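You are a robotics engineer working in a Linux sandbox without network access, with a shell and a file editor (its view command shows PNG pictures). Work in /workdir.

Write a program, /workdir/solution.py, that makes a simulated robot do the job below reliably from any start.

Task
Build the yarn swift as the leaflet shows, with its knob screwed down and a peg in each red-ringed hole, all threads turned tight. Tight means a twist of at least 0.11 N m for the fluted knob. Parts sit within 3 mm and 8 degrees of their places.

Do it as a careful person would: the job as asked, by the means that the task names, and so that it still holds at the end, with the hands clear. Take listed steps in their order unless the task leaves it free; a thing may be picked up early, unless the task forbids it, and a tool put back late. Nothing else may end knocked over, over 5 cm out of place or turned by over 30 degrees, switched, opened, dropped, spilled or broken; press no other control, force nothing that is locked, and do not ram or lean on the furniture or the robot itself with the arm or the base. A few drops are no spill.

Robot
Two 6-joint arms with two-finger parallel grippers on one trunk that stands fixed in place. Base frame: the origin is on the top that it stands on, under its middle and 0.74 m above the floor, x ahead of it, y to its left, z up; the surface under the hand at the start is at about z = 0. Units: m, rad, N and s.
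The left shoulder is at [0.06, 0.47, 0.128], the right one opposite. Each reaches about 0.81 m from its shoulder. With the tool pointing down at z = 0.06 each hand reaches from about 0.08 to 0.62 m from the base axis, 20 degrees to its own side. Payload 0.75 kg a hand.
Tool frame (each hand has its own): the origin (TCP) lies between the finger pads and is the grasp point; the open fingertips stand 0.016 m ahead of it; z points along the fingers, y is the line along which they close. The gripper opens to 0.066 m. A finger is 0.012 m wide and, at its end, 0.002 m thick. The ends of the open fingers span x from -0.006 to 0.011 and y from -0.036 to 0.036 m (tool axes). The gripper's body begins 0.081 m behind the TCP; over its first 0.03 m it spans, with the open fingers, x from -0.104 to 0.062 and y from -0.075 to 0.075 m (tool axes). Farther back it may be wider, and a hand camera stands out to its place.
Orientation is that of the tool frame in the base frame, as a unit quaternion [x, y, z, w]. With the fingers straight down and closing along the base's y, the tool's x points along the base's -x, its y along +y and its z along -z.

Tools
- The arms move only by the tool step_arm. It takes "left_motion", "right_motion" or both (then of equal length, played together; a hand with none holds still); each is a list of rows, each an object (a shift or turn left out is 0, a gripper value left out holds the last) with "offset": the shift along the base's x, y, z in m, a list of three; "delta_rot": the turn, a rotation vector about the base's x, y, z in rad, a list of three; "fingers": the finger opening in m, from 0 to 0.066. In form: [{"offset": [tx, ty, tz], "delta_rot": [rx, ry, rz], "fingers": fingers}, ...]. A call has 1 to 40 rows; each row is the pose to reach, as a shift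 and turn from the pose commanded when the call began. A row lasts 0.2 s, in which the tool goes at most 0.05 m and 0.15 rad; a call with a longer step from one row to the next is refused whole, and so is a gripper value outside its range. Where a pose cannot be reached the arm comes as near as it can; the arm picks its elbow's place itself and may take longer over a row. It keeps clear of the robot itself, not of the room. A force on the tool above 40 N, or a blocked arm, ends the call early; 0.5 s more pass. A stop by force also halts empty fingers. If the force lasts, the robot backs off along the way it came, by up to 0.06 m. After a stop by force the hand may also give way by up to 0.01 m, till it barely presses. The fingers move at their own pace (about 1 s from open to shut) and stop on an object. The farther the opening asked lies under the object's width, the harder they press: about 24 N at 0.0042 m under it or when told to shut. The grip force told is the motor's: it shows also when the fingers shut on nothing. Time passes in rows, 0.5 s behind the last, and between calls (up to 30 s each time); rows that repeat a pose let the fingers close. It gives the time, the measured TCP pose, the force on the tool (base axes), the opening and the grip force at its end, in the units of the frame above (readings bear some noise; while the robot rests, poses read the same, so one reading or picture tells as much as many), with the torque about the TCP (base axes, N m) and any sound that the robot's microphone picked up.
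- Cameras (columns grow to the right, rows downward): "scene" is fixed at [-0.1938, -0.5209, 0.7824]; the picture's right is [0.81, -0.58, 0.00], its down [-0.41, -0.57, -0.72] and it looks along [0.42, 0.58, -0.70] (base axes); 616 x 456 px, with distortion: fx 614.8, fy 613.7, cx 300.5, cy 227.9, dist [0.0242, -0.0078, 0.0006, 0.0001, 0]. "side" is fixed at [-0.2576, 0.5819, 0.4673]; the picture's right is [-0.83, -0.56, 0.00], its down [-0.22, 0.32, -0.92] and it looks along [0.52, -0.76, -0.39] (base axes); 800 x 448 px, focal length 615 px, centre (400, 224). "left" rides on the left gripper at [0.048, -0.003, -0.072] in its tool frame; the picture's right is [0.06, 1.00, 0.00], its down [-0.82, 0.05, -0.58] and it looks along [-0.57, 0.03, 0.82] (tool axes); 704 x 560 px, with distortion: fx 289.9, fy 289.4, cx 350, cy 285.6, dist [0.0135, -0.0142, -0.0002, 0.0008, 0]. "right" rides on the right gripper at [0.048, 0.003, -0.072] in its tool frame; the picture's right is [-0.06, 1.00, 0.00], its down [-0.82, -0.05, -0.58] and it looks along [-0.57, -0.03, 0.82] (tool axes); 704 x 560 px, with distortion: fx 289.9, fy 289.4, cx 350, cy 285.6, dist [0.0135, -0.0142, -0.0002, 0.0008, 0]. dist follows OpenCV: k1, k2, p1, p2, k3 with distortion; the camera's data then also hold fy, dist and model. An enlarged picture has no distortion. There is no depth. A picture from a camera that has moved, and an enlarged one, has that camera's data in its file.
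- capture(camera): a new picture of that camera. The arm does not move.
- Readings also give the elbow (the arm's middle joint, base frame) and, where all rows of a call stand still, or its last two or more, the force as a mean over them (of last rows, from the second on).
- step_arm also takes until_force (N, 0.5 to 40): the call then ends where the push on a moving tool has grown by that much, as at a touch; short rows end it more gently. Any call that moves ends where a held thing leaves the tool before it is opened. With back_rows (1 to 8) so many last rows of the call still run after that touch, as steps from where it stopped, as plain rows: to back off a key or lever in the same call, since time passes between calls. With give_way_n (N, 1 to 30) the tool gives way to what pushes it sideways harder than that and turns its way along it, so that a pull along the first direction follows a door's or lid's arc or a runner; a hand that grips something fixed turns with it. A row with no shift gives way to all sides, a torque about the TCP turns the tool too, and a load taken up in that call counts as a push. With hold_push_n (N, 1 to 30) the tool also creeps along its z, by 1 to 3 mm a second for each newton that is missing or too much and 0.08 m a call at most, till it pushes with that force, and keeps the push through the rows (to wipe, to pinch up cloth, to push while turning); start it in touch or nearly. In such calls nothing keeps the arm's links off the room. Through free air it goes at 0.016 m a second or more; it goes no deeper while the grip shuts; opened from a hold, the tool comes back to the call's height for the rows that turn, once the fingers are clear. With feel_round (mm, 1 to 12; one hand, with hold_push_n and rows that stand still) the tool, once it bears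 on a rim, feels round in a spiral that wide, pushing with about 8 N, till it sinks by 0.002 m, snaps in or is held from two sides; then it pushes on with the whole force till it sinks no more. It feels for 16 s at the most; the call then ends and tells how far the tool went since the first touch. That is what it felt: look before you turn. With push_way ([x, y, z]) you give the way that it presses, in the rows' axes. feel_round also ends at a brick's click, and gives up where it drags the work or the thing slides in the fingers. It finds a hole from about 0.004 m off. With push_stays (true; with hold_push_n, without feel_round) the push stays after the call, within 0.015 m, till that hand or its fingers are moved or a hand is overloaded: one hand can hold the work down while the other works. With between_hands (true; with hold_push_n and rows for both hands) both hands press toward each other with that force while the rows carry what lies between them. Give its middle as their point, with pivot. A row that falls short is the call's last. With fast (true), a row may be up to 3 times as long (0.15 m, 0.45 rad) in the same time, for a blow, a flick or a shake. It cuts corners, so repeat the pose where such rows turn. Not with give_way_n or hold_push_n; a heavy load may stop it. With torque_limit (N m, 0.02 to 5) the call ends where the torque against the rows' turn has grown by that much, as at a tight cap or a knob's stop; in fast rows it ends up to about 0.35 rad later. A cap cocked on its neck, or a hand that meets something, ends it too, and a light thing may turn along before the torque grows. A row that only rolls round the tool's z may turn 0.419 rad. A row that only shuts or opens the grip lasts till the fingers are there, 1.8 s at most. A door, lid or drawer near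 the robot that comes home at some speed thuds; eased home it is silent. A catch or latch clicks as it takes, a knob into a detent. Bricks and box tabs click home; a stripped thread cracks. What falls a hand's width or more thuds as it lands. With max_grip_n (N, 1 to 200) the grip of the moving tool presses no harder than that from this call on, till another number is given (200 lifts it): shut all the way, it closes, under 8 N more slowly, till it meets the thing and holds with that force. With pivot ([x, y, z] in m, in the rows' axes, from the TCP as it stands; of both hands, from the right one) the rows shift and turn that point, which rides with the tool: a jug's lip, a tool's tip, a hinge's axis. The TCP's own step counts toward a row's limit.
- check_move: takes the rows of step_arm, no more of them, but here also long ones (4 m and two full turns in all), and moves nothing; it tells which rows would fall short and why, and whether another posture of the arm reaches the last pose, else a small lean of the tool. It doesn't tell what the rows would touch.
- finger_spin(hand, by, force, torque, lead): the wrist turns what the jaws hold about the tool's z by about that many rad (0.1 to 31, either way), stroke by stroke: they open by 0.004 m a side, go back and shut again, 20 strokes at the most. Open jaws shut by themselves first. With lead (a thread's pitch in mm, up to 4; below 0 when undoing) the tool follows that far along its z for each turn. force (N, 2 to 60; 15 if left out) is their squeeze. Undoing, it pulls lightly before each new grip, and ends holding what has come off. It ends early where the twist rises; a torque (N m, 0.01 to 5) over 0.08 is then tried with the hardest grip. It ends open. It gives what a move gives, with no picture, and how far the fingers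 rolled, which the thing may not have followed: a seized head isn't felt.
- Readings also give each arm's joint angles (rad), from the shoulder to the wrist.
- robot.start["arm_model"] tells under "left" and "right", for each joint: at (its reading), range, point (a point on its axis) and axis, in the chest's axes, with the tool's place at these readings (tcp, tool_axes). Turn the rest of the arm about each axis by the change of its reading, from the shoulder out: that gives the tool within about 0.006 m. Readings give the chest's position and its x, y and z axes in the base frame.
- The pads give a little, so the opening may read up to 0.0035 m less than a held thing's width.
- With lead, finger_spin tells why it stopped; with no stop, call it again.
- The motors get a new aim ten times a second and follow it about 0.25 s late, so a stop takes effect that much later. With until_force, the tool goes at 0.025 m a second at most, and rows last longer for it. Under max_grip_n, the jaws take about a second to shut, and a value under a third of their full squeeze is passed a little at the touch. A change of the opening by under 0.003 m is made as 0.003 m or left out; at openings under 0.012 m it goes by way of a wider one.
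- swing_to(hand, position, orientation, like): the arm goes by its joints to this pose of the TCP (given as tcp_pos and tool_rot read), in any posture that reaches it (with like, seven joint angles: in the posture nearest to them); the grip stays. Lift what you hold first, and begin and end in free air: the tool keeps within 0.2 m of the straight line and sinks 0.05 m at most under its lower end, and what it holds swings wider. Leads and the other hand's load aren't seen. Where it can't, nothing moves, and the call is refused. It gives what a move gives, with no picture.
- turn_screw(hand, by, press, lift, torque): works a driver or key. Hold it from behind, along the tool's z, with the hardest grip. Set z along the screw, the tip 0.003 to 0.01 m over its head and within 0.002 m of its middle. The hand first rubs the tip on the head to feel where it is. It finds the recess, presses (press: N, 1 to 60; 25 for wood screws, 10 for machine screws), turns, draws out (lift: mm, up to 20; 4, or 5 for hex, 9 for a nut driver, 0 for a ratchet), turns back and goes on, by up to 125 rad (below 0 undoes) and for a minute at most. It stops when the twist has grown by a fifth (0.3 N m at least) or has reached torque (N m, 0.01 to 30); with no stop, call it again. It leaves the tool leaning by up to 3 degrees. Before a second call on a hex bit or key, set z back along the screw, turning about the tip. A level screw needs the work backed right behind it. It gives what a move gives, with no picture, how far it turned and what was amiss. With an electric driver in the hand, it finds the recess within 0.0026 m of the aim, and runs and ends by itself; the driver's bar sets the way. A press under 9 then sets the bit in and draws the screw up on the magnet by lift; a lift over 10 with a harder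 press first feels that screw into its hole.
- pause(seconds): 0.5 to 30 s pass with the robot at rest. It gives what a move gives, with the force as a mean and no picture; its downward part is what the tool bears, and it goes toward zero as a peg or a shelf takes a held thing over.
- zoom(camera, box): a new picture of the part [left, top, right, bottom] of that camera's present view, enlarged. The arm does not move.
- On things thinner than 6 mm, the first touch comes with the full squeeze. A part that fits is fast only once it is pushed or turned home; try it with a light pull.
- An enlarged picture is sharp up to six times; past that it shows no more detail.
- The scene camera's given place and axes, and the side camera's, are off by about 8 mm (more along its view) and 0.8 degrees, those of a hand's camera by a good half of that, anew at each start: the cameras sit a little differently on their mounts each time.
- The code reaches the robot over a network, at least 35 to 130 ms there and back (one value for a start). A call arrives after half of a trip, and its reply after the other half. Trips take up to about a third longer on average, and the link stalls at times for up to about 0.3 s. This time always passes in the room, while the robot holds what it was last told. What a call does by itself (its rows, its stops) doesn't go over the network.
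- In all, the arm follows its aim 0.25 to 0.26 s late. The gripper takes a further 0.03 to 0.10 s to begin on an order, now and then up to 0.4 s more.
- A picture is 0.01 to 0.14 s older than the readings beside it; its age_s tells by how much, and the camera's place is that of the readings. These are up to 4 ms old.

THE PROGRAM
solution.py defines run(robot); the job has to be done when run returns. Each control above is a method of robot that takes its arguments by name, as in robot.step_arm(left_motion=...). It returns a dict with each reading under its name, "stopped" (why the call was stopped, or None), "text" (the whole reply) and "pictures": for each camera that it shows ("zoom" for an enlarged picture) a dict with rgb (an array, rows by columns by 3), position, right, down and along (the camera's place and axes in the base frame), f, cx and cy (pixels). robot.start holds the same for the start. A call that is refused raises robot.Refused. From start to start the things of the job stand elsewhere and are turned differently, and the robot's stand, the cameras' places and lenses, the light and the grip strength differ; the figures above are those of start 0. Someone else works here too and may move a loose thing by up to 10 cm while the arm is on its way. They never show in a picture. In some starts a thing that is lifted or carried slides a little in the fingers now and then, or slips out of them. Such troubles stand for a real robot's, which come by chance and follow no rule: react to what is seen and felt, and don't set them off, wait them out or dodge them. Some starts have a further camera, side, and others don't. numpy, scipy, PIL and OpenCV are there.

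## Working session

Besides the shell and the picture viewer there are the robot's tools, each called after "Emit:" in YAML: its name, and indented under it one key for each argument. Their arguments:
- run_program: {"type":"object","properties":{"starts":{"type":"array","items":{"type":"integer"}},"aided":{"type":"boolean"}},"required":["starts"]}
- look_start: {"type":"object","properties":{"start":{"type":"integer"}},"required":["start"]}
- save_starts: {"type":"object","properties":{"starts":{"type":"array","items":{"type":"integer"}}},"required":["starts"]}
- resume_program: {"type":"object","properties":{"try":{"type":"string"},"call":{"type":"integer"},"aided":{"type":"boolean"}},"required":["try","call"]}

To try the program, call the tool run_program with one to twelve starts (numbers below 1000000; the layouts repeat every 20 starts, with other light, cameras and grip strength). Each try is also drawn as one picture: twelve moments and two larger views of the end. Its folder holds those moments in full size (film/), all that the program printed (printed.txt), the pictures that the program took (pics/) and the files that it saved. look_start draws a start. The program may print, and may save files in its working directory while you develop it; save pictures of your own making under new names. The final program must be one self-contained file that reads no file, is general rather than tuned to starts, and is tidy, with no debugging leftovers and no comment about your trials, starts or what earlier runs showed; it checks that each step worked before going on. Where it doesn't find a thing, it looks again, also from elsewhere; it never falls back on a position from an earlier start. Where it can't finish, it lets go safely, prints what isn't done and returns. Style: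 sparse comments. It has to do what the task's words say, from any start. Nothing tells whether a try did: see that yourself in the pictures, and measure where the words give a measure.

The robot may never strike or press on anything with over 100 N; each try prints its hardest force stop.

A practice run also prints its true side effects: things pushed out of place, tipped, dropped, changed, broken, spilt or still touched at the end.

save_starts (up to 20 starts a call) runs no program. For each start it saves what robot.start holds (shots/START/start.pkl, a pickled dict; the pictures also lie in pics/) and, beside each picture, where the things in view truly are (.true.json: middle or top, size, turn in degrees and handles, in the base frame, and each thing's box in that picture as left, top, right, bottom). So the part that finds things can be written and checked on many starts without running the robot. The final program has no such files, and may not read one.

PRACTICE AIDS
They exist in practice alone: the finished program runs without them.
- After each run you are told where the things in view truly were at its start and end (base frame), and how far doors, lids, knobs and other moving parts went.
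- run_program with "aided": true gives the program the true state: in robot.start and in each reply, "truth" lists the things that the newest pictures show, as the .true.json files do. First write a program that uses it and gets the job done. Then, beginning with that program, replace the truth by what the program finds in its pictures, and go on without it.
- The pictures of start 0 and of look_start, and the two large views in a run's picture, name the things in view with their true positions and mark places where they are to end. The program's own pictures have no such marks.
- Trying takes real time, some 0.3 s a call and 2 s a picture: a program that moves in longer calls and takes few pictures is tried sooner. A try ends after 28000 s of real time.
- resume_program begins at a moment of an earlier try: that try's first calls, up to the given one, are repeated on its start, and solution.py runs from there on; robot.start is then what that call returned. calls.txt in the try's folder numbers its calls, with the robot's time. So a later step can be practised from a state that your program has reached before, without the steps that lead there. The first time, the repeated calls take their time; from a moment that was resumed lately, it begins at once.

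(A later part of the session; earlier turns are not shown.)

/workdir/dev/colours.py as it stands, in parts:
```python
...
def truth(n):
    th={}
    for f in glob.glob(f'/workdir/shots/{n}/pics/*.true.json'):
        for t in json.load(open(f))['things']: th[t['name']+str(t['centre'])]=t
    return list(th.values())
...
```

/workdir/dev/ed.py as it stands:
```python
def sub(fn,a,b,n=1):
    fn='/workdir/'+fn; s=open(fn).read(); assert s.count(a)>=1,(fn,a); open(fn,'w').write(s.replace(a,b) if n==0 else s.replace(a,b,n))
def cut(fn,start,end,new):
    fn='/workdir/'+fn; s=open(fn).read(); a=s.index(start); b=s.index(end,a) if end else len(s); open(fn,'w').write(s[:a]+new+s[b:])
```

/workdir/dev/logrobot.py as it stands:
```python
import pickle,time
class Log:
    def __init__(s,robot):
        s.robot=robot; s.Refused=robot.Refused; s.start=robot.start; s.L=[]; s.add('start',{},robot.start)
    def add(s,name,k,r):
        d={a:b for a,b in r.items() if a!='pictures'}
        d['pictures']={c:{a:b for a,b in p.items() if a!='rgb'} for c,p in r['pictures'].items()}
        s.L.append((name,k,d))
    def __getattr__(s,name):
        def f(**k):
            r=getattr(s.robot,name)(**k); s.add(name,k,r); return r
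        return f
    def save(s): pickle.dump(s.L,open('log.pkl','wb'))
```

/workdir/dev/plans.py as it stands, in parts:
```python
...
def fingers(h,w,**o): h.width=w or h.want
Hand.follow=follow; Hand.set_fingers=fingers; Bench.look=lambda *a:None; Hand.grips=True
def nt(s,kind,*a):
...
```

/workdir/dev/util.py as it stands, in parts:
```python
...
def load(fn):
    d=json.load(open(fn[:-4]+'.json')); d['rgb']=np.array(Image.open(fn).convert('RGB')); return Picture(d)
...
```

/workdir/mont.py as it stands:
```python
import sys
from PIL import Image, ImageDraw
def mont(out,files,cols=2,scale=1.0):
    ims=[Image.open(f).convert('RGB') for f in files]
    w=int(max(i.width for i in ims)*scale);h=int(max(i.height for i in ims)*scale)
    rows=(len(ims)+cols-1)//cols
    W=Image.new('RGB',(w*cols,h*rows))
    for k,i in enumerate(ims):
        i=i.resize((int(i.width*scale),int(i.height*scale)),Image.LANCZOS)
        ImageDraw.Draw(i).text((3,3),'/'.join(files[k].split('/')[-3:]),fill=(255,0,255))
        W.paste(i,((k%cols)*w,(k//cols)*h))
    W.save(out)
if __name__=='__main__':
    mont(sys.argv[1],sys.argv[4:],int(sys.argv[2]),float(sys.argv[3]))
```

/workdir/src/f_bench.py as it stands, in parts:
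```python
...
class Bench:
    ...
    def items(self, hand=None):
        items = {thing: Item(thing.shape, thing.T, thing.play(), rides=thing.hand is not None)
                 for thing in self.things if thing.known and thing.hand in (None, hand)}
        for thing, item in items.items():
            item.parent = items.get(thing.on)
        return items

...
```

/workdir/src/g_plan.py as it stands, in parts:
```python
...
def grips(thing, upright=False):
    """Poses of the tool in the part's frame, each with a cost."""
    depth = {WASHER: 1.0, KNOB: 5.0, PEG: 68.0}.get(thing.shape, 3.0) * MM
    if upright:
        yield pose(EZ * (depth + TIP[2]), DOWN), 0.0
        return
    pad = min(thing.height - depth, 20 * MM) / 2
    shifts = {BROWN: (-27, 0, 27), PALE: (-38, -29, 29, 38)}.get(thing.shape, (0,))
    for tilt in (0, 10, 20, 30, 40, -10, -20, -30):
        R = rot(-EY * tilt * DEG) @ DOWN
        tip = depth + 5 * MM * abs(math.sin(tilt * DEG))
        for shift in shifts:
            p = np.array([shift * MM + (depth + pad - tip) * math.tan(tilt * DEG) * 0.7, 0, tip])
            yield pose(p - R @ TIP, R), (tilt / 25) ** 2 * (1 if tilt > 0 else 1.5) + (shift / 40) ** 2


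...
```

```bash
cd /workdir && python - <<'EOF'
import pickle,glob,numpy as np
for run in sorted(glob.glob('runs/02[58]_*')):
    L=pickle.load(open(run+'/log.pkl','rb')); out=[]; prev=False
    for i,(n,k,r) in enumerate(L):
        if n=='step_arm':
            h='left' if 'left_motion' in k else 'right'
            if k[h+'_motion'][0].get('fingers')==0.0 and len(out)<3:
                out.append('@%d %s w%.1f f%.1f z%.1f'%(i,h[0],r[h+'_gripper_width']*1e3,r[h+'_grip_force'],r[h+'_tcp_pos'][2]*1e3))
                nx=[x[2] for x in L[i+1:i+12] if h+'_gripper_width' in x[2]]
                out[-1]+=' ->w%.1f'%(nx[-1][h+'_gripper_width']*1e3)
    print(run[5:],' | '.join(out))
L=pickle.load(open('runs/028_start64/log.pkl','rb'))
print([(i,round(r['right_gripper_width']*1e3,1),round(r['time'])) for i,(n,k,r) in enumerate(L) if 56<i<110 and 'time' in r and n=='step_arm'])
print(L[59][2]['text'])
EOF
python mont.py /tmp/m.png 4 0.7 runs/028_start64/look0{19,20,21,22}.jpg runs/028_start64/film/*0[5-8]*.png; ls runs/028_start64/film
```

```text
025_start20 @25 l w28.6 f32.8 z26.0 ->w28.6 | @59 r w25.2 f33.3 z28.0 ->w25.2 | @84 r w25.2 f32.6 z27.5 ->w25.2
025_start21 @24 l w26.9 f30.2 z26.8 ->w26.8 | @59 l w25.2 f30.5 z27.3 ->w25.2 | @85 l w25.2 f29.8 z31.2 ->w25.2
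025_start23 @24 l w28.8 f24.9 z27.5 ->w28.8 | @52 l w25.2 f25.0 z22.7 ->w25.2 | @85 l w25.2 f24.7 z24.4 ->w25.2
025_start24 @24 l w28.9 f28.2 z28.6 ->w28.9 | @69 r w25.3 f28.1 z13.5 ->w25.2
025_start27 @24 l w26.9 f26.4 z24.6 ->w26.9 | @55 l w25.2 f25.3 z23.4 ->w25.2 | @83 r w25.2 f26.0 z26.0 ->w25.2
025_start28 @25 l w28.9 f25.8 z25.2 ->w28.8 | @53 l w25.3 f26.3 z23.7 ->w25.3 | @82 l w25.3 f25.8 z28.4 ->w25.3
028_start60 @24 l w28.6 f33.3 z26.5 ->w28.6 | @56 r w25.2 f33.3 z28.6 ->w25.2 | @82 r w25.2 f32.2 z25.8 ->w25.2
028_start63 @25 l w28.9 f20.9 z28.0 ->w28.2 | @58 l w25.5 f21.1 z24.0 ->w25.5 | @83 l w25.5 f20.9 z24.5 ->w25.5
028_start64 @26 l w28.9 f27.0 z28.5 ->w28.9 | @58 r w25.5 f27.1 z13.1 ->w25.5
028_start68 @26 l w29.0 f25.6 z25.0 ->w29.0 | @56 l w25.3 f25.2 z24.5 ->w25.3 | @91 l w25.3 f25.0 z29.6 ->w25.3
028_start72 @23 l w26.8 f32.3 z25.5 ->w26.8 | @50 l w25.2 f33.0 z27.5 ->w25.2 | @82 l w25.2 f33.2 z29.1 ->w25.2
028_start79 @31 l w26.7 f33.4 z25.5 ->w26.7 | @61 r w25.3 f32.5 z28.6 ->w25.3 | @92 l w25.3 f33.0 z29.2 ->w25.3
[(57, 43.7, 112), (58, 25.5, 114), (59, 25.5, 115), (61, 25.5, 124), (63, 25.5, 126), (64, 25.5, 128), (65, 25.5, 130), (66, 25.5, 132), (67, 25.5, 134), (68, 25.5, 136), (70, 25.5, 138), (72, 25.5, 140), (73, 25.5, 141), (74, 25.5, 143), (75, 25.5, 145), (76, 25.5, 147), (77, 25.5, 149), (78, 25.5, 151), (79, 25.5, 153), (81, 25.5, 155), (82, 25.5, 157), (83, 25.5, 159), (84, 25.5, 161), (85, 25.5, 163), (86, 25.5, 164), (87, 25.5, 166), (88, 25.5, 168), (89, 25.5, 170), (91, 25.5, 172), (92, 25.5, 174), (93, 25.5, 176), (94, 25.5, 178), (95, 25.5, 180), (97, 25.5, 182), (99, 25.5, 184), (101, 25.5, 185), (102, 25.5, 187), (103, 25.5, 199), (105, 25.5, 201), (107, 25.5, 204), (109, 40.3, 205)]
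time: 115.3
left_tcp_pos: [0.2795, 0.5195, 0.2267]
left_tool_rot: [-0.001, 1.0, -0.003, -0.004]
left_wrist_force: [0.0, -0.7, 1.5]
left_torque: [0.02, 0.01, 0.02]
left_gripper_width: 0.0422
left_grip_force: 0.1
left_joint angles: [-0.223, -0.436, 0.0, 2.002, 0.002, 1.587, -0.223]
left_elbow: [-0.0109, 0.454, 0.4251]
right_tcp_pos: [0.1978, -0.2522, 0.0382]
right_tool_rot: [0.013, 0.943, -0.025, 0.331]
right_wrist_force: [0.6, 0.1, -3.8]
right_torque: [0.06, 0.03, 0.04]
right_gripper_width: 0.0255
right_grip_force: 26.9
right_joint angles: [1.513, -0.049, 0.0, 2.529, -0.902, 0.922, 2.201]
right_elbow: [0.063, -0.4249, 0.431]
right joints allow a turn about the tool's z of: [0.873, -5.236]
chest position: [0.0001, 0.0002, 0.1281]
chest axes: [[1.0, 0.0, 0.0], [0.0, 1.0, 0.0], [0.0, 0.0, 1.0]]
00_0s.png
01_6s.png
02_31s.png
03_47s.png
04_62s.png
05_84s.png
06_101s.png
07_124s.png
08_140s.png
09_159s.png
10_199s.png
11_216s.png
```

View /tmp/m.png

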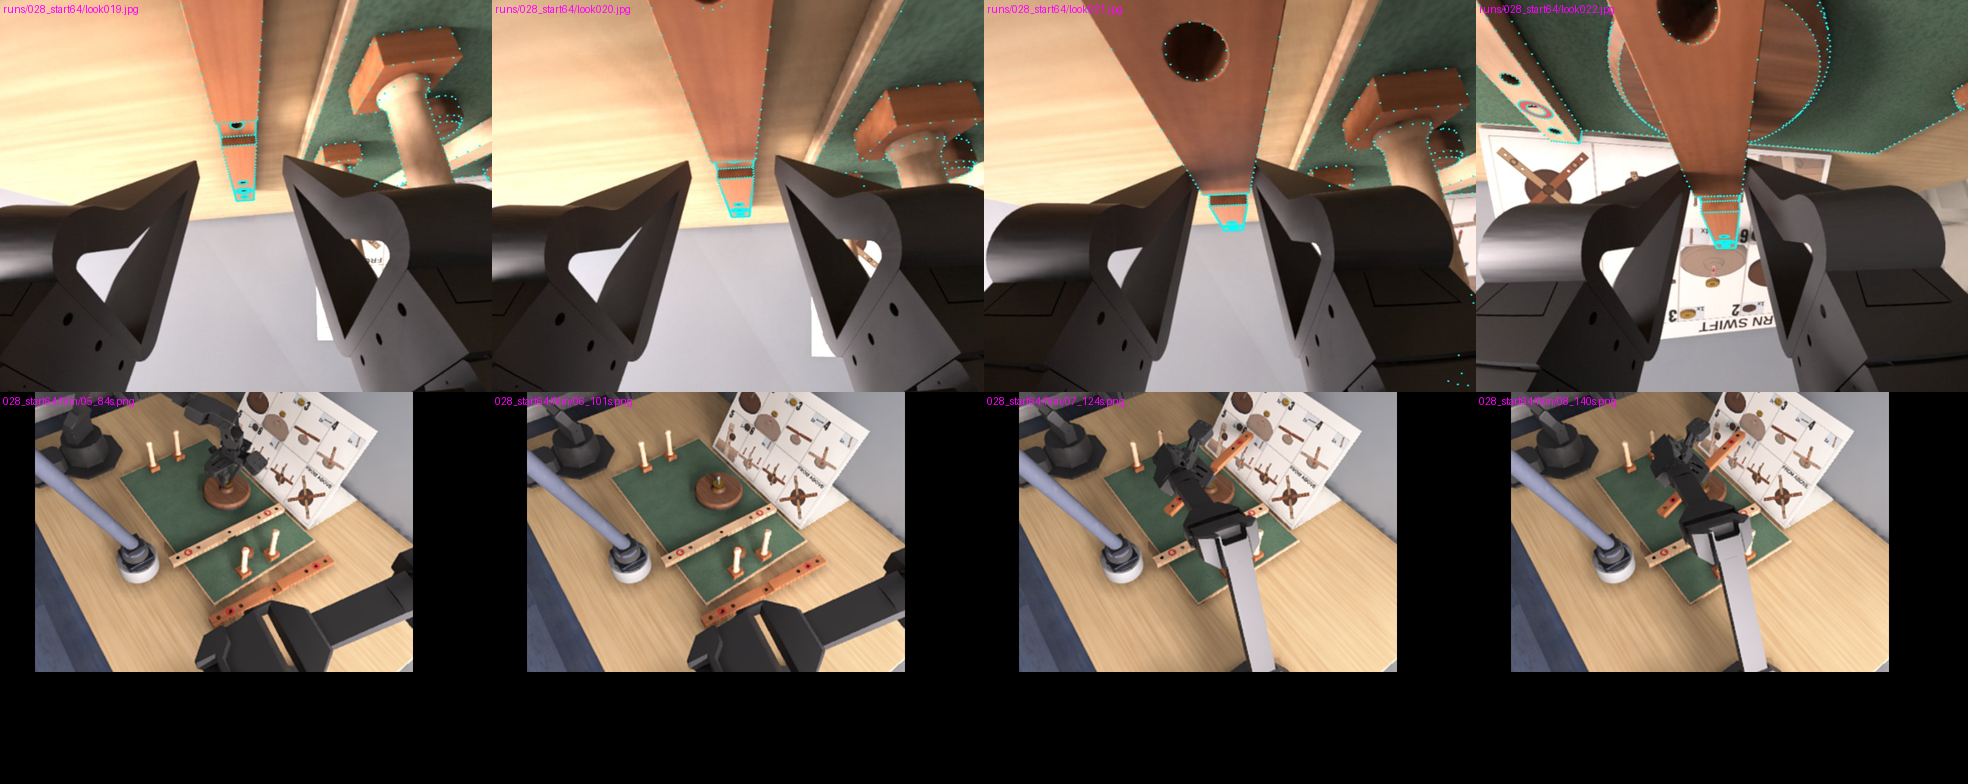

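```bash
cd /workdir/dev && python - <<'EOF'
from colours import *
import collections
S=collections.defaultdict(collections.Counter)
for n in list(range(20))+list(range(40,60)):
    for t in truth(n): S[t['name']][tuple(t['size'])]+=1
for k,v in S.items():
    if 'swift' in k or 'washer' in k or 'peg' in k or 'knob' in k: print(k,dict(v))
from ed import *
f='src/g_plan.py'
sub(f,'''    shifts = {BROWN: (-27, 0, 27), PALE: (-38, -29, 29, 38)}.get(thing.shape, (0,))
    for tilt in (0, 10, 20, 30, 40, -10, -20, -30):''','''    shifts = {BROWN: (-27, -18, -9, 0, 9, 18, 27), PALE: (-38, -29, 29, 38)}.get(thing.shape, (0,))
    for tilt in (0, 10, 20, -10, -20) + (30, 40, -30) * (not thing.is_bar):''')
sub(f,"+ (shift / 40) ** 2","+ (shift / 40) ** 2 + (abs(shift) < 20) * thing.is_bar")
sub('dev/plans.py',"Bench.look=lambda *a:None","Bench.look=lambda *a:None")
EOF
(OMP_NUM_THREADS=1 python plans.py 0 1 2 3 4 5 6 7 8 9 > /tmp/a.txt 2>&1 &  OMP_NUM_THREADS=1 python plans.py 10 11 12 13 14 15 16 17 18 19 > /tmp/b.txt 2>&1; wait); cat /tmp/a.txt /tmp/b.txt | sed 's/ z[0-9-]*//g' | cut -c1-230
```

```text
Traceback (most recent call last):
  File "/workdir/dev/plans.py", line 41, in <module>
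    while B.remaining(): B.remaining()[0][0]()
                         ~~~~~~~~~~~~~~~~~~~^^
  File "/workdir/src/j_job.py", line 128, in fit_knob
    self.stroke(hand, False)
    ~~~~~~~~~~~^^^^^^^^^^^^^
  File "/workdir/dev/plans.py", line 20, in stroke
    def stroke(s,h,n): s.lower(h,lambda:flat_pose(s.on_spindle(KNOB_SEAT)[:3,3],yaw_of(h.held.T)),0)
                       ~~~~~~~^^^^^^^^^^^^^^^^^^^^^^^^^^^^^^^^^^^^^^^^^^^^^^^^^^^^^^^^^^^^^^^^^^^^^^
  File "/workdir/dev/plans.py", line 18, in lower
    def lower(s,h,goal,z): h.go(goal()@inv(h.grip)); return 0
                                ~~~~^^
  File "/workdir/dev/plans.py", line 20, in <lambda>
    def stroke(s,h,n): s.lower(h,lambda:flat_pose(s.on_spindle(KNOB_SEAT)[:3,3],yaw_of(h.held.T)),0)
                                                  ^^^^^^^^^^^^
AttributeError: 'Dry' object has no attribute 'on_spindle'
Traceback (most recent call last):
  File "/workdir/dev/plans.py", line 41, in <module>
    while B.remaining(): B.remaining()[0][0]()
                         ~~~~~~~~~~~~~~~~~~~^^
  File "/workdir/src/j_job.py", line 128, in fit_knob
    self.stroke(hand, False)
    ~~~~~~~~~~~^^^^^^^^^^^^^
  File "/workdir/dev/plans.py", line 20, in stroke
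    def stroke(s,h,n): s.lower(h,lambda:flat_pose(s.on_spindle(KNOB_SEAT)[:3,3],yaw_of(h.held.T)),0)
                       ~~~~~~~^^^^^^^^^^^^^^^^^^^^^^^^^^^^^^^^^^^^^^^^^^^^^^^^^^^^^^^^^^^^^^^^^^^^^^
  File "/workdir/dev/plans.py", line 18, in lower
    def lower(s,h,goal,z): h.go(goal()@inv(h.grip)); return 0
                                ~~~~^^
  File "/workdir/dev/plans.py", line 20, in <lambda>
    def stroke(s,h,n): s.lower(h,lambda:flat_pose(s.on_spindle(KNOB_SEAT)[:3,3],yaw_of(h.held.T)),0)
                                                  ^^^^^^^^^^^^
AttributeError: 'Dry' object has no attribute 'on_spindle'Traceback (most recent call last):
  File "<stdin>", line 5, in <module>
KeyError: 'size'
```

```bash
cd /workdir/dev && python - <<'EOF'
from colours import *
import collections
S=collections.defaultdict(collections.Counter)
for n in list(range(20))+list(range(40,60)):
    for t in truth(n): S[t['name']][tuple(t.get('size',()))]+=1
for k,v in S.items():
    if 'swift' in k or 'washer' in k or 'peg' in k or 'knob' in k: print(k,dict(v))
from ed import *
f='src/g_plan.py'
sub(f,'''    shifts = {BROWN: (-27, 0, 27), PALE: (-38, -29, 29, 38)}.get(thing.shape, (0,))
    for tilt in (0, 10, 20, 30, 40, -10, -20, -30):''','''    shifts = {BROWN: (-27, -18, -9, 0, 9, 18, 27), PALE: (-38, -29, 29, 38)}.get(thing.shape, (0,))
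    for tilt in (0, 10, 20, -10, -20) + (30, 40, -30) * (not thing.is_bar):''')
sub(f,"+ (shift / 40) ** 2","+ (shift / 40) ** 2 + (abs(shift) < 20) * thing.is_bar")
sub('dev/plans.py',"s.on_spindle","s.bench.on_spindle")
EOF
(OMP_NUM_THREADS=1 python plans.py 0 1 2 3 4 5 6 7 8 9 > /tmp/a.txt 2>&1 &  OMP_NUM_THREADS=1 python plans.py 10 11 12 13 14 15 16 17 18 19 > /tmp/b.txt 2>&1; wait); cat /tmp/a.txt /tmp/b.txt | sed 's/ z[0-9-]*//g' | cut -c1-230
```

```text
swift base {(0.14, 0.14, 0.07): 40}
thick bearing washer {(0.03, 0.03, 0.008): 40}
brown swift arm {(0.35, 0.026, 0.016): 40}
pale swift arm {(0.35, 0.026, 0.016): 40}
skein peg {(0.019, 0.019, 0.104): 160}
fluted knob {(0.036, 0.036, 0.021): 40}
swift leaflet {(0.42, 0.193, 0.265): 38}
0 | was l c4 t0 | bro r c4 t0 | pal r c2 t10 | kno r c4 t0 | peg r c0 t10 | peg l c0 t0 | peg r c0 t0 | peg l c0 t0 y75 (33s)
1 | was l c6 t10 | bro l c3 t0 | pal l c2 t10 | kno r c2 t10 | kno l c5 t0 | peg l c1 t20 | peg r c1 t10 | peg r c0 t0 | peg l c0 t0 y-90 (31s)
2 | was l c6 t20 | bro r c4 t10 | pal l c2 t20 | kno r c6 t0 | peg r c1 t30 | peg r c0 t0 | peg l c0 t0 | peg l c0 t0 y75 (26s)
3 | was l c6 t10 | bro l c2 t0 | pal l c1 t10 | kno r c3 t20 | kno l c4 t0 | peg r c3 t40 | peg l c0 t0 | peg l c0 t0 | peg r c0 t0 y-105 (30s)
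4 | was l c4 t0 | bro r c20 t20 TURN-45 | pal l c1 t10 | kno r c1 t20 | kno l c3 t0 | peg r c0 t10 | peg r c0 t10 | peg l c0 t10 | peg l c0 t0 y15 (29s)
5 | was l c5 t10 | bro l c3 t0 | pal l c2 t10 | kno r c3 t10 | kno l c5 t0 | peg l c1 t30 | peg r c1 t20 | peg r c0 t0 | peg l c0 t0 y-105 (25s)
6 | was l c5 t10 | bro l c2 t0 | pal l c1 t10 | kno r c1 t0 | kno l c4 t0 | peg l c1 t20 | peg r c0 t10 | peg l c0 t0 | peg r c0 t0 y-90 (25s)
7 | was l c4 t0 | bro l c7 t10 | pal r c5 t10 TURN30 | kno r c1 t0 | kno l c3 t0 | peg r c1 t30 | peg l c0 t0 | peg r c0 t0 | peg l c0 t0 y60 (28s)
8 | was l c7 t0 | bro l c6 t0 | pal l c2 t10 TURN30 | kno r c7 t0 | peg l c0 t0 | peg l c0 t0 | peg r c0 t0 | peg r c0 t0 y-60 (29s)
9 | was l c4 t0 | bro l c2 t0 | pal l c2 t10 | kno r c1 t0 | kno l c5 t0 | peg l c1 t20 | peg r c1 t10 | peg r c0 t0 | peg l c0 t0 y-90 (27s)
10 | was l c5 t10 | bro r c2 t0 | pal r c2 t10 | kno r c6 t0 | peg r c0 t10 | peg l c0 t0 | peg r c0 t0 | peg l c0 t0 y75 (22s)
11 | was l c5 t20 | bro l c4 t10 | pal r c2 t10 | kno r c3 t0 | peg r c1 t30 | peg l c1 t20 | peg l c0 t0 | peg r c0 t0 y-75 (23s)
12 | was l c4 t0 | bro l c6 t0 | pal l c5 t20 | kno r c2 t0 | kno l c4 t0 | peg l c1 t20 | peg r c1 t20 | peg r c0 t10 | peg l c0 t0 y-90 (32s)
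13 | was l c5 t10 | bro r c8 t10 | pal l c2 t20 TURN-15 | kno r c5 t0 | peg r c1 t20 | peg l c0 t10 | peg l c0 t0 | peg r c0 t0 y60 (27s)
14 | was l c5 t10 | bro l c3 t0 | pal l c2 t20 | kno r c1 t0 | kno l c5 t0 | peg l c1 t30 | peg r c1 t20 | peg r c0 t0 | peg l c0 t0 y-105 (28s)
15 | was l c4 t0 | bro l c3 t0 | pal l c2 t10 | kno r c3 t10 | kno l c3 t0 | peg r c2 t30 | peg r c1 t20 | peg l c0 t10 | peg l c0 t0 y-90 (30s)
16 | was r c5 t20 | bro r c3 t0 | pal l c2 t10 TURN30 | kno r c4 t0 TURN15 | peg r c1 t20 TURN-15 | peg r c0 t0 | peg l c0 t10 | peg l c0 t0 y60 (30s)
17 | was l c4 t0 | bro l c6 t0 | pal l c2 t10 TURN30 | kno r c1 t20 | kno l c5 t0 | peg r c0 t10 | peg l c0 t0 | peg r c0 t0 | peg l c0 t0 y-60 (30s)
18 | was l c5 t10 | bro l c2 t0 | pal l c2 t10 | kno r c1 t10 | kno l c7 t0 | peg l c1 t20 | peg r c0 t10 | peg l c0 t0 | peg r c0 t0 y-90 (35s)
19 | was l c4 t0 | bro r c2 t0 | pal l c2 t10 | kno r c4 t0 | peg r c1 t20 | peg l c0 t0 | peg r c0 t0 | peg l c0 t0 y75 (26s)
```

```bash
cd /workdir && ls -la . src dev && wc -l src/*.py && cat solution.py && cat dev/harness.py
```

```text
.:
total 48
drwxr-xr-x 10 agent agent 4096 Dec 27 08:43 .
drwxr-xr-x 22 root  root  4096 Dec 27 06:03 ..
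drwxr-xr-x  3 agent agent 4096 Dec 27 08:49 dev
-rw-r--r--  1 agent agent  643 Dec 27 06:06 mont.py
drwxr-xr-x  2 agent agent 4096 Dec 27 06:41 pics
drwxr-xr-x 52 agent agent 4096 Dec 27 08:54 runs
drwxr-xr-x 42 agent agent 4096 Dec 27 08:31 shots
-rw-r--r--  1 agent agent  107 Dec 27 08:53 solution.py
drwxr-xr-x  3 agent agent 4096 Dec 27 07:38 src
drwxr-xr-x  3 agent agent 4096 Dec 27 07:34 src_v1
drwxr-xr-x  3 agent agent 4096 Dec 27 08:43 src_v2
drwxr-xr-x  3 agent agent 4096 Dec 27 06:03 start0

dev:
total 172
drwxr-xr-x  3 agent agent  4096 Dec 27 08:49 .
drwxr-xr-x 10 agent agent  4096 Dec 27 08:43 ..
drwxr-xr-x  2 agent agent  4096 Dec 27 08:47 __pycache__
-rw-r--r--  1 agent agent  5250 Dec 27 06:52 ba.py
-rw-r--r--  1 agent agent  3642 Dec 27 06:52 cams015.pkl
-rw-r--r--  1 agent agent  2191 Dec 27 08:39 colours.py
-rw-r--r--  1 agent agent  1126 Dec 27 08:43 det.py
-rw-r--r--  1 agent agent   317 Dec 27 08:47 ed.py
-rw-r--r--  1 agent agent  5414 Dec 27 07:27 exp.py
-rw-r--r--  1 agent agent  4195 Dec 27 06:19 fingerfit.py
-rw-r--r--  1 agent agent  1580 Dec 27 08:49 fp.py
-rw-r--r--  1 agent agent  5202 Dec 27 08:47 harness.py
-rw-r--r--  1 agent agent  1240 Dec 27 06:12 id1.py
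-rw-r--r--  1 agent agent   949 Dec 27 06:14 id2.py
-rw-r--r--  1 agent agent 11456 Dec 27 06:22 id3.pkl
-rw-r--r--  1 agent agent  1084 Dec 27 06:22 id3.py
-rw-r--r--  1 agent agent  1074 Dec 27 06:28 id4.py
-rw-r--r--  1 agent agent   561 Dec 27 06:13 logrobot.py
-rw-r--r--  1 agent agent   457 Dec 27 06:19 mount.pkl
-rw-r--r--  1 agent agent  2170 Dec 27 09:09 plans.py
-rw-r--r--  1 agent agent  1443 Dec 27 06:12 plot.py
-rw-r--r--  1 agent agent  1002 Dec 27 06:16 rect.py
-rw-r--r--  1 agent agent  1253 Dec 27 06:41 replay.py
-rw-r--r--  1 agent agent  5989 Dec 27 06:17 shapefit.py
-rw-r--r--  1 agent agent   673 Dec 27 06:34 t1.py
-rw-r--r--  1 agent agent   238 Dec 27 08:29 t10.py
-rw-r--r--  1 agent agent   408 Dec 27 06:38 t2.py
-rw-r--r--  1 agent agent   728 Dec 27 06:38 t3.py
-rw-r--r--  1 agent agent   736 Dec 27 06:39 t4.py
-rw-r--r--  1 agent agent   386 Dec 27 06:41 t5.py
-rw-r--r--  1 agent agent   268 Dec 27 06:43 t6.py
-rw-r--r--  1 agent agent   333 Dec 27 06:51 t7.py
-rw-r--r--  1 agent agent   757 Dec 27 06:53 t8.py
-rw-r--r--  1 agent agent  1084 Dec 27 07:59 t9.py
-rw-r--r--  1 agent agent   505 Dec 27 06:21 t_finger.py
-rw-r--r--  1 agent agent  3169 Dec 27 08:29 util.py

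src:
total 116
drwxr-xr-x  3 agent agent  4096 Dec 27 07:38 .
drwxr-xr-x 10 agent agent  4096 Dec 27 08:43 ..
drwxr-xr-x  2 agent agent  4096 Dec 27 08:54 __pycache__
-rw-r--r--  1 agent agent  4674 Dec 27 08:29 a_geom.py
-rw-r--r--  1 agent agent  9417 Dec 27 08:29 b_shape.py
-rw-r--r--  1 agent agent  3590 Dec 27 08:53 c_parts.py
-rw-r--r--  1 agent agent  7747 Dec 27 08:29 d_fit.py
-rw-r--r--  1 agent agent  8084 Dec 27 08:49 e_hand.py
-rw-r--r--  1 agent agent  7738 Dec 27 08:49 f_bench.py
-rw-r--r--  1 agent agent 11643 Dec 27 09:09 g_plan.py
-rw-r--r--  1 agent agent  8482 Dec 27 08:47 h_work.py
-rw-r--r--  1 agent agent 13598 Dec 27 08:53 i_find.py
-rw-r--r--  1 agent agent 12860 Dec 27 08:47 j_job.py
  156 src/a_geom.py
  194 src/b_shape.py
   80 src/c_parts.py
  156 src/d_fit.py
  181 src/e_hand.py
  175 src/f_bench.py
  214 src/g_plan.py
  185 src/h_work.py
  248 src/i_find.py
  262 src/j_job.py
 1851 total
import sys; sys.path[:0]=['/workdir/src','/workdir/dev']
from harness import *
def run(robot): main(robot)
from util import *
from logrobot import Log
import j_job as J, traceback
from j_job import *
NAMES={'swift base':'base','thick bearing washer':'washer','brown swift arm':'brown','pale swift arm':'pale','fluted knob':'knob','green felt board':'board'}
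def truth_world(b,things,only=None):
    for t in things:
        n=NAMES.get(t['name'])
        if n and (only is None or getattr(b,n) in only):
            th=getattr(b,n); c=np.array(t['centre']); yaw=t['yaw']*DEG
            if n=='board': T=flat_pose([c[0],c[1],0],wrap(yaw+90*DEG,math.pi))
            else: T=flat_pose([c[0],c[1],c[2]-th.height/2],yaw*th.is_bar)
            if th.is_bar and t['tilt']:
                R=T[:3,:3]@rot(EX*t['tilt']*DEG*np.sign(T[0,1])); T=pose(c-R[:,2]*0.008,R)
            b.put(th,T); th.lost=False
    if only is None:
        if b.board.T is None:
            c=np.array([t['centre'] for t in things if t['name']=='skein peg']); m=c.mean(0); d=c[c[:,1]>m[1]].mean(0)-m
            b.board.T=flat_pose([m[0]+0.01,m[1],0],math.atan2(d[1],d[0])-math.pi/2); b.board.lost=False
        for p,h in zip(b.pegs,HOLDERS): p.T=b.board.T@pose(h); p.lost=False
def tr(r,*names):
    return [(t['name'].split()[-2][:4],(np.array(t['centre'])*1000).round().astype(int).tolist(),round(t['yaw']),t['tilt']) for t in r.get('truth',[]) if any(n in t['name'] for n in names)]
def aided_locate(self):
    b=self.bench; robot=self.robot
    if b.board.lost:
        for h in b.hands: h.swing(self.parked(h))
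        pic=Picture(robot.capture(camera='scene')['pictures']['scene'])
        truth_world(b,robot.start['truth'])
        uv=pic.project(apply(b.board.T,[(x,y,z) for x in(-.24,.2) for y in(-.38,.38) for z in (0,.05)]))
        lo=np.clip(uv.min(0),0,[pic.width,pic.height]); hi=np.clip(uv.max(0),0,[pic.width,pic.height])
        robot.zoom(camera='scene',box=[int(v) for v in (*lo,*hi)])
        if 'side' in robot.start['pictures']: robot.capture(camera='side')
        for h in b.hands:
            for T in self.viewpoints(h): self.travel(h,T); b.look(h)
    lost=[t for t in b.things if t.lost]
    if lost:
        for h in b.hands: self.park(h)
        r=robot.capture(camera='scene'); truth_world(b,r['truth'],lost)
        print('relocated',[t.name for t in lost],tr(r,*[t.name.split()[0] for t in lost]))
        if any(t.lost for t in lost): raise SystemExit
COUNT=[0]; LINE=[]
def flush():
    if LINE: print(' '.join(LINE)); LINE.clear()
def note(self,kind,*a):
    if kind=='take':
        flush(); t,p=a; LINE.append('%s %s c%.0f t%.0f @%d:'%(t.name.split()[0],p.hand.name[0],p.cost,tilt_of(p.grip@pose(R=DOWN))/DEG,len(self.robot.L)-1))
    elif kind=='sink': LINE.append('%.0f'%(a[0][2]/MM))
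    elif kind=='rests': LINE.append('r%.0f'%(a[0][2]/MM))
    elif kind=='knob': LINE.append('k%.1f'%(a[0]/MM))
    elif kind=='twist': LINE.append('~%.0f'%(a[0]*100))
    elif kind=='seek':
        if a[1]>0.3: LINE.append('{%s %s%.2f %s}'%(a[0].name[:3],a[3].name[0] if a[3] else 'F',a[1],(a[2][:3,3]/MM).round().astype(int).tolist()))
    elif kind=='turn': LINE.append('TURN%.0f'%(a[0]/DEG))
    else: LINE.append(kind+' '+' '.join(map(str,a)))
def watch():
    old=Bench.look; f=open('looks.txt','w')
    def look(self,hand,focus=None,*a,**k):
        before=hand.pose
        items=old(self,hand,focus,*a,**k); COUNT[0]+=1
        Image.fromarray(drawfit(self.fit)).save('look%03d.jpg'%COUNT[0],quality=85)
        g=gap(hand.pose,before)
        print('look%d @%d %s d=%.1fmm %.1fdeg'%(COUNT[0],len(self.robot.L)-1,hand.name[0],norm(g[:3])*1e3,norm(g[3:])/DEG),' '.join('%s%s:%.2f/%d'%('*'*(t is focus)+'^'*bool(t.hand),t.name[:3],i.support,i.shown) for t,i in items.items() if i.shown>15 or t.hand or t is focus),file=f,flush=True)
        return items
    Bench.look=look; Worker.note=note
    J.print=lambda *a: LINE.append('!['+' '.join(map(str,a)).replace('Starting over from here: ','')[:110]+' L%d]'%COUNT[0])
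class P(pickle.Pickler):
    def persistent_id(s,o):
        if isinstance(o,Log): return 'robot'
        if isinstance(o,Shape):
            for n,v in vars(J).items():
                if v is o: return n
def checkpoint(B,name):
    keep=B.bench.fit,B.bench.picture; B.bench.fit=B.bench.picture=None
    with open(name+'.ck','wb') as f: P(f).dump(B)
    B.bench.fit,B.bench.picture=keep
def restore(robot,fn):
    class U(pickle.Unpickler):
        def persistent_load(s,n): return robot if n=='robot' else getattr(J,n)
    return U(open(fn,'rb')).load()
def checkpoints():
    for n in 'fit_washer fit_brown fit_pale fit_knob fit_peg recover'.split():
        def wrap_(f):
            def g(self,*a):
                checkpoint(self,'c%d'%(len(self.robot.L)-1)); return f(self,*a)
            return g
        setattr(Builder,n,wrap_(getattr(Builder,n)))
def main(robot,aided=False,ck=None,only=None):
    robot=Log(robot); watch(); checkpoints()
    if aided: Finder.locate=aided_locate
    try:
        B=restore(robot,ck) if ck else Builder(robot)
        if only: only(B)
        else: B.build()
    except SystemExit: pass
    finally: flush(); robot.save()
    print('left:',len(B.remaining()),'calls',len(robot.L))
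np.set_printoptions(precision=1,suppress=True,linewidth=200)
```

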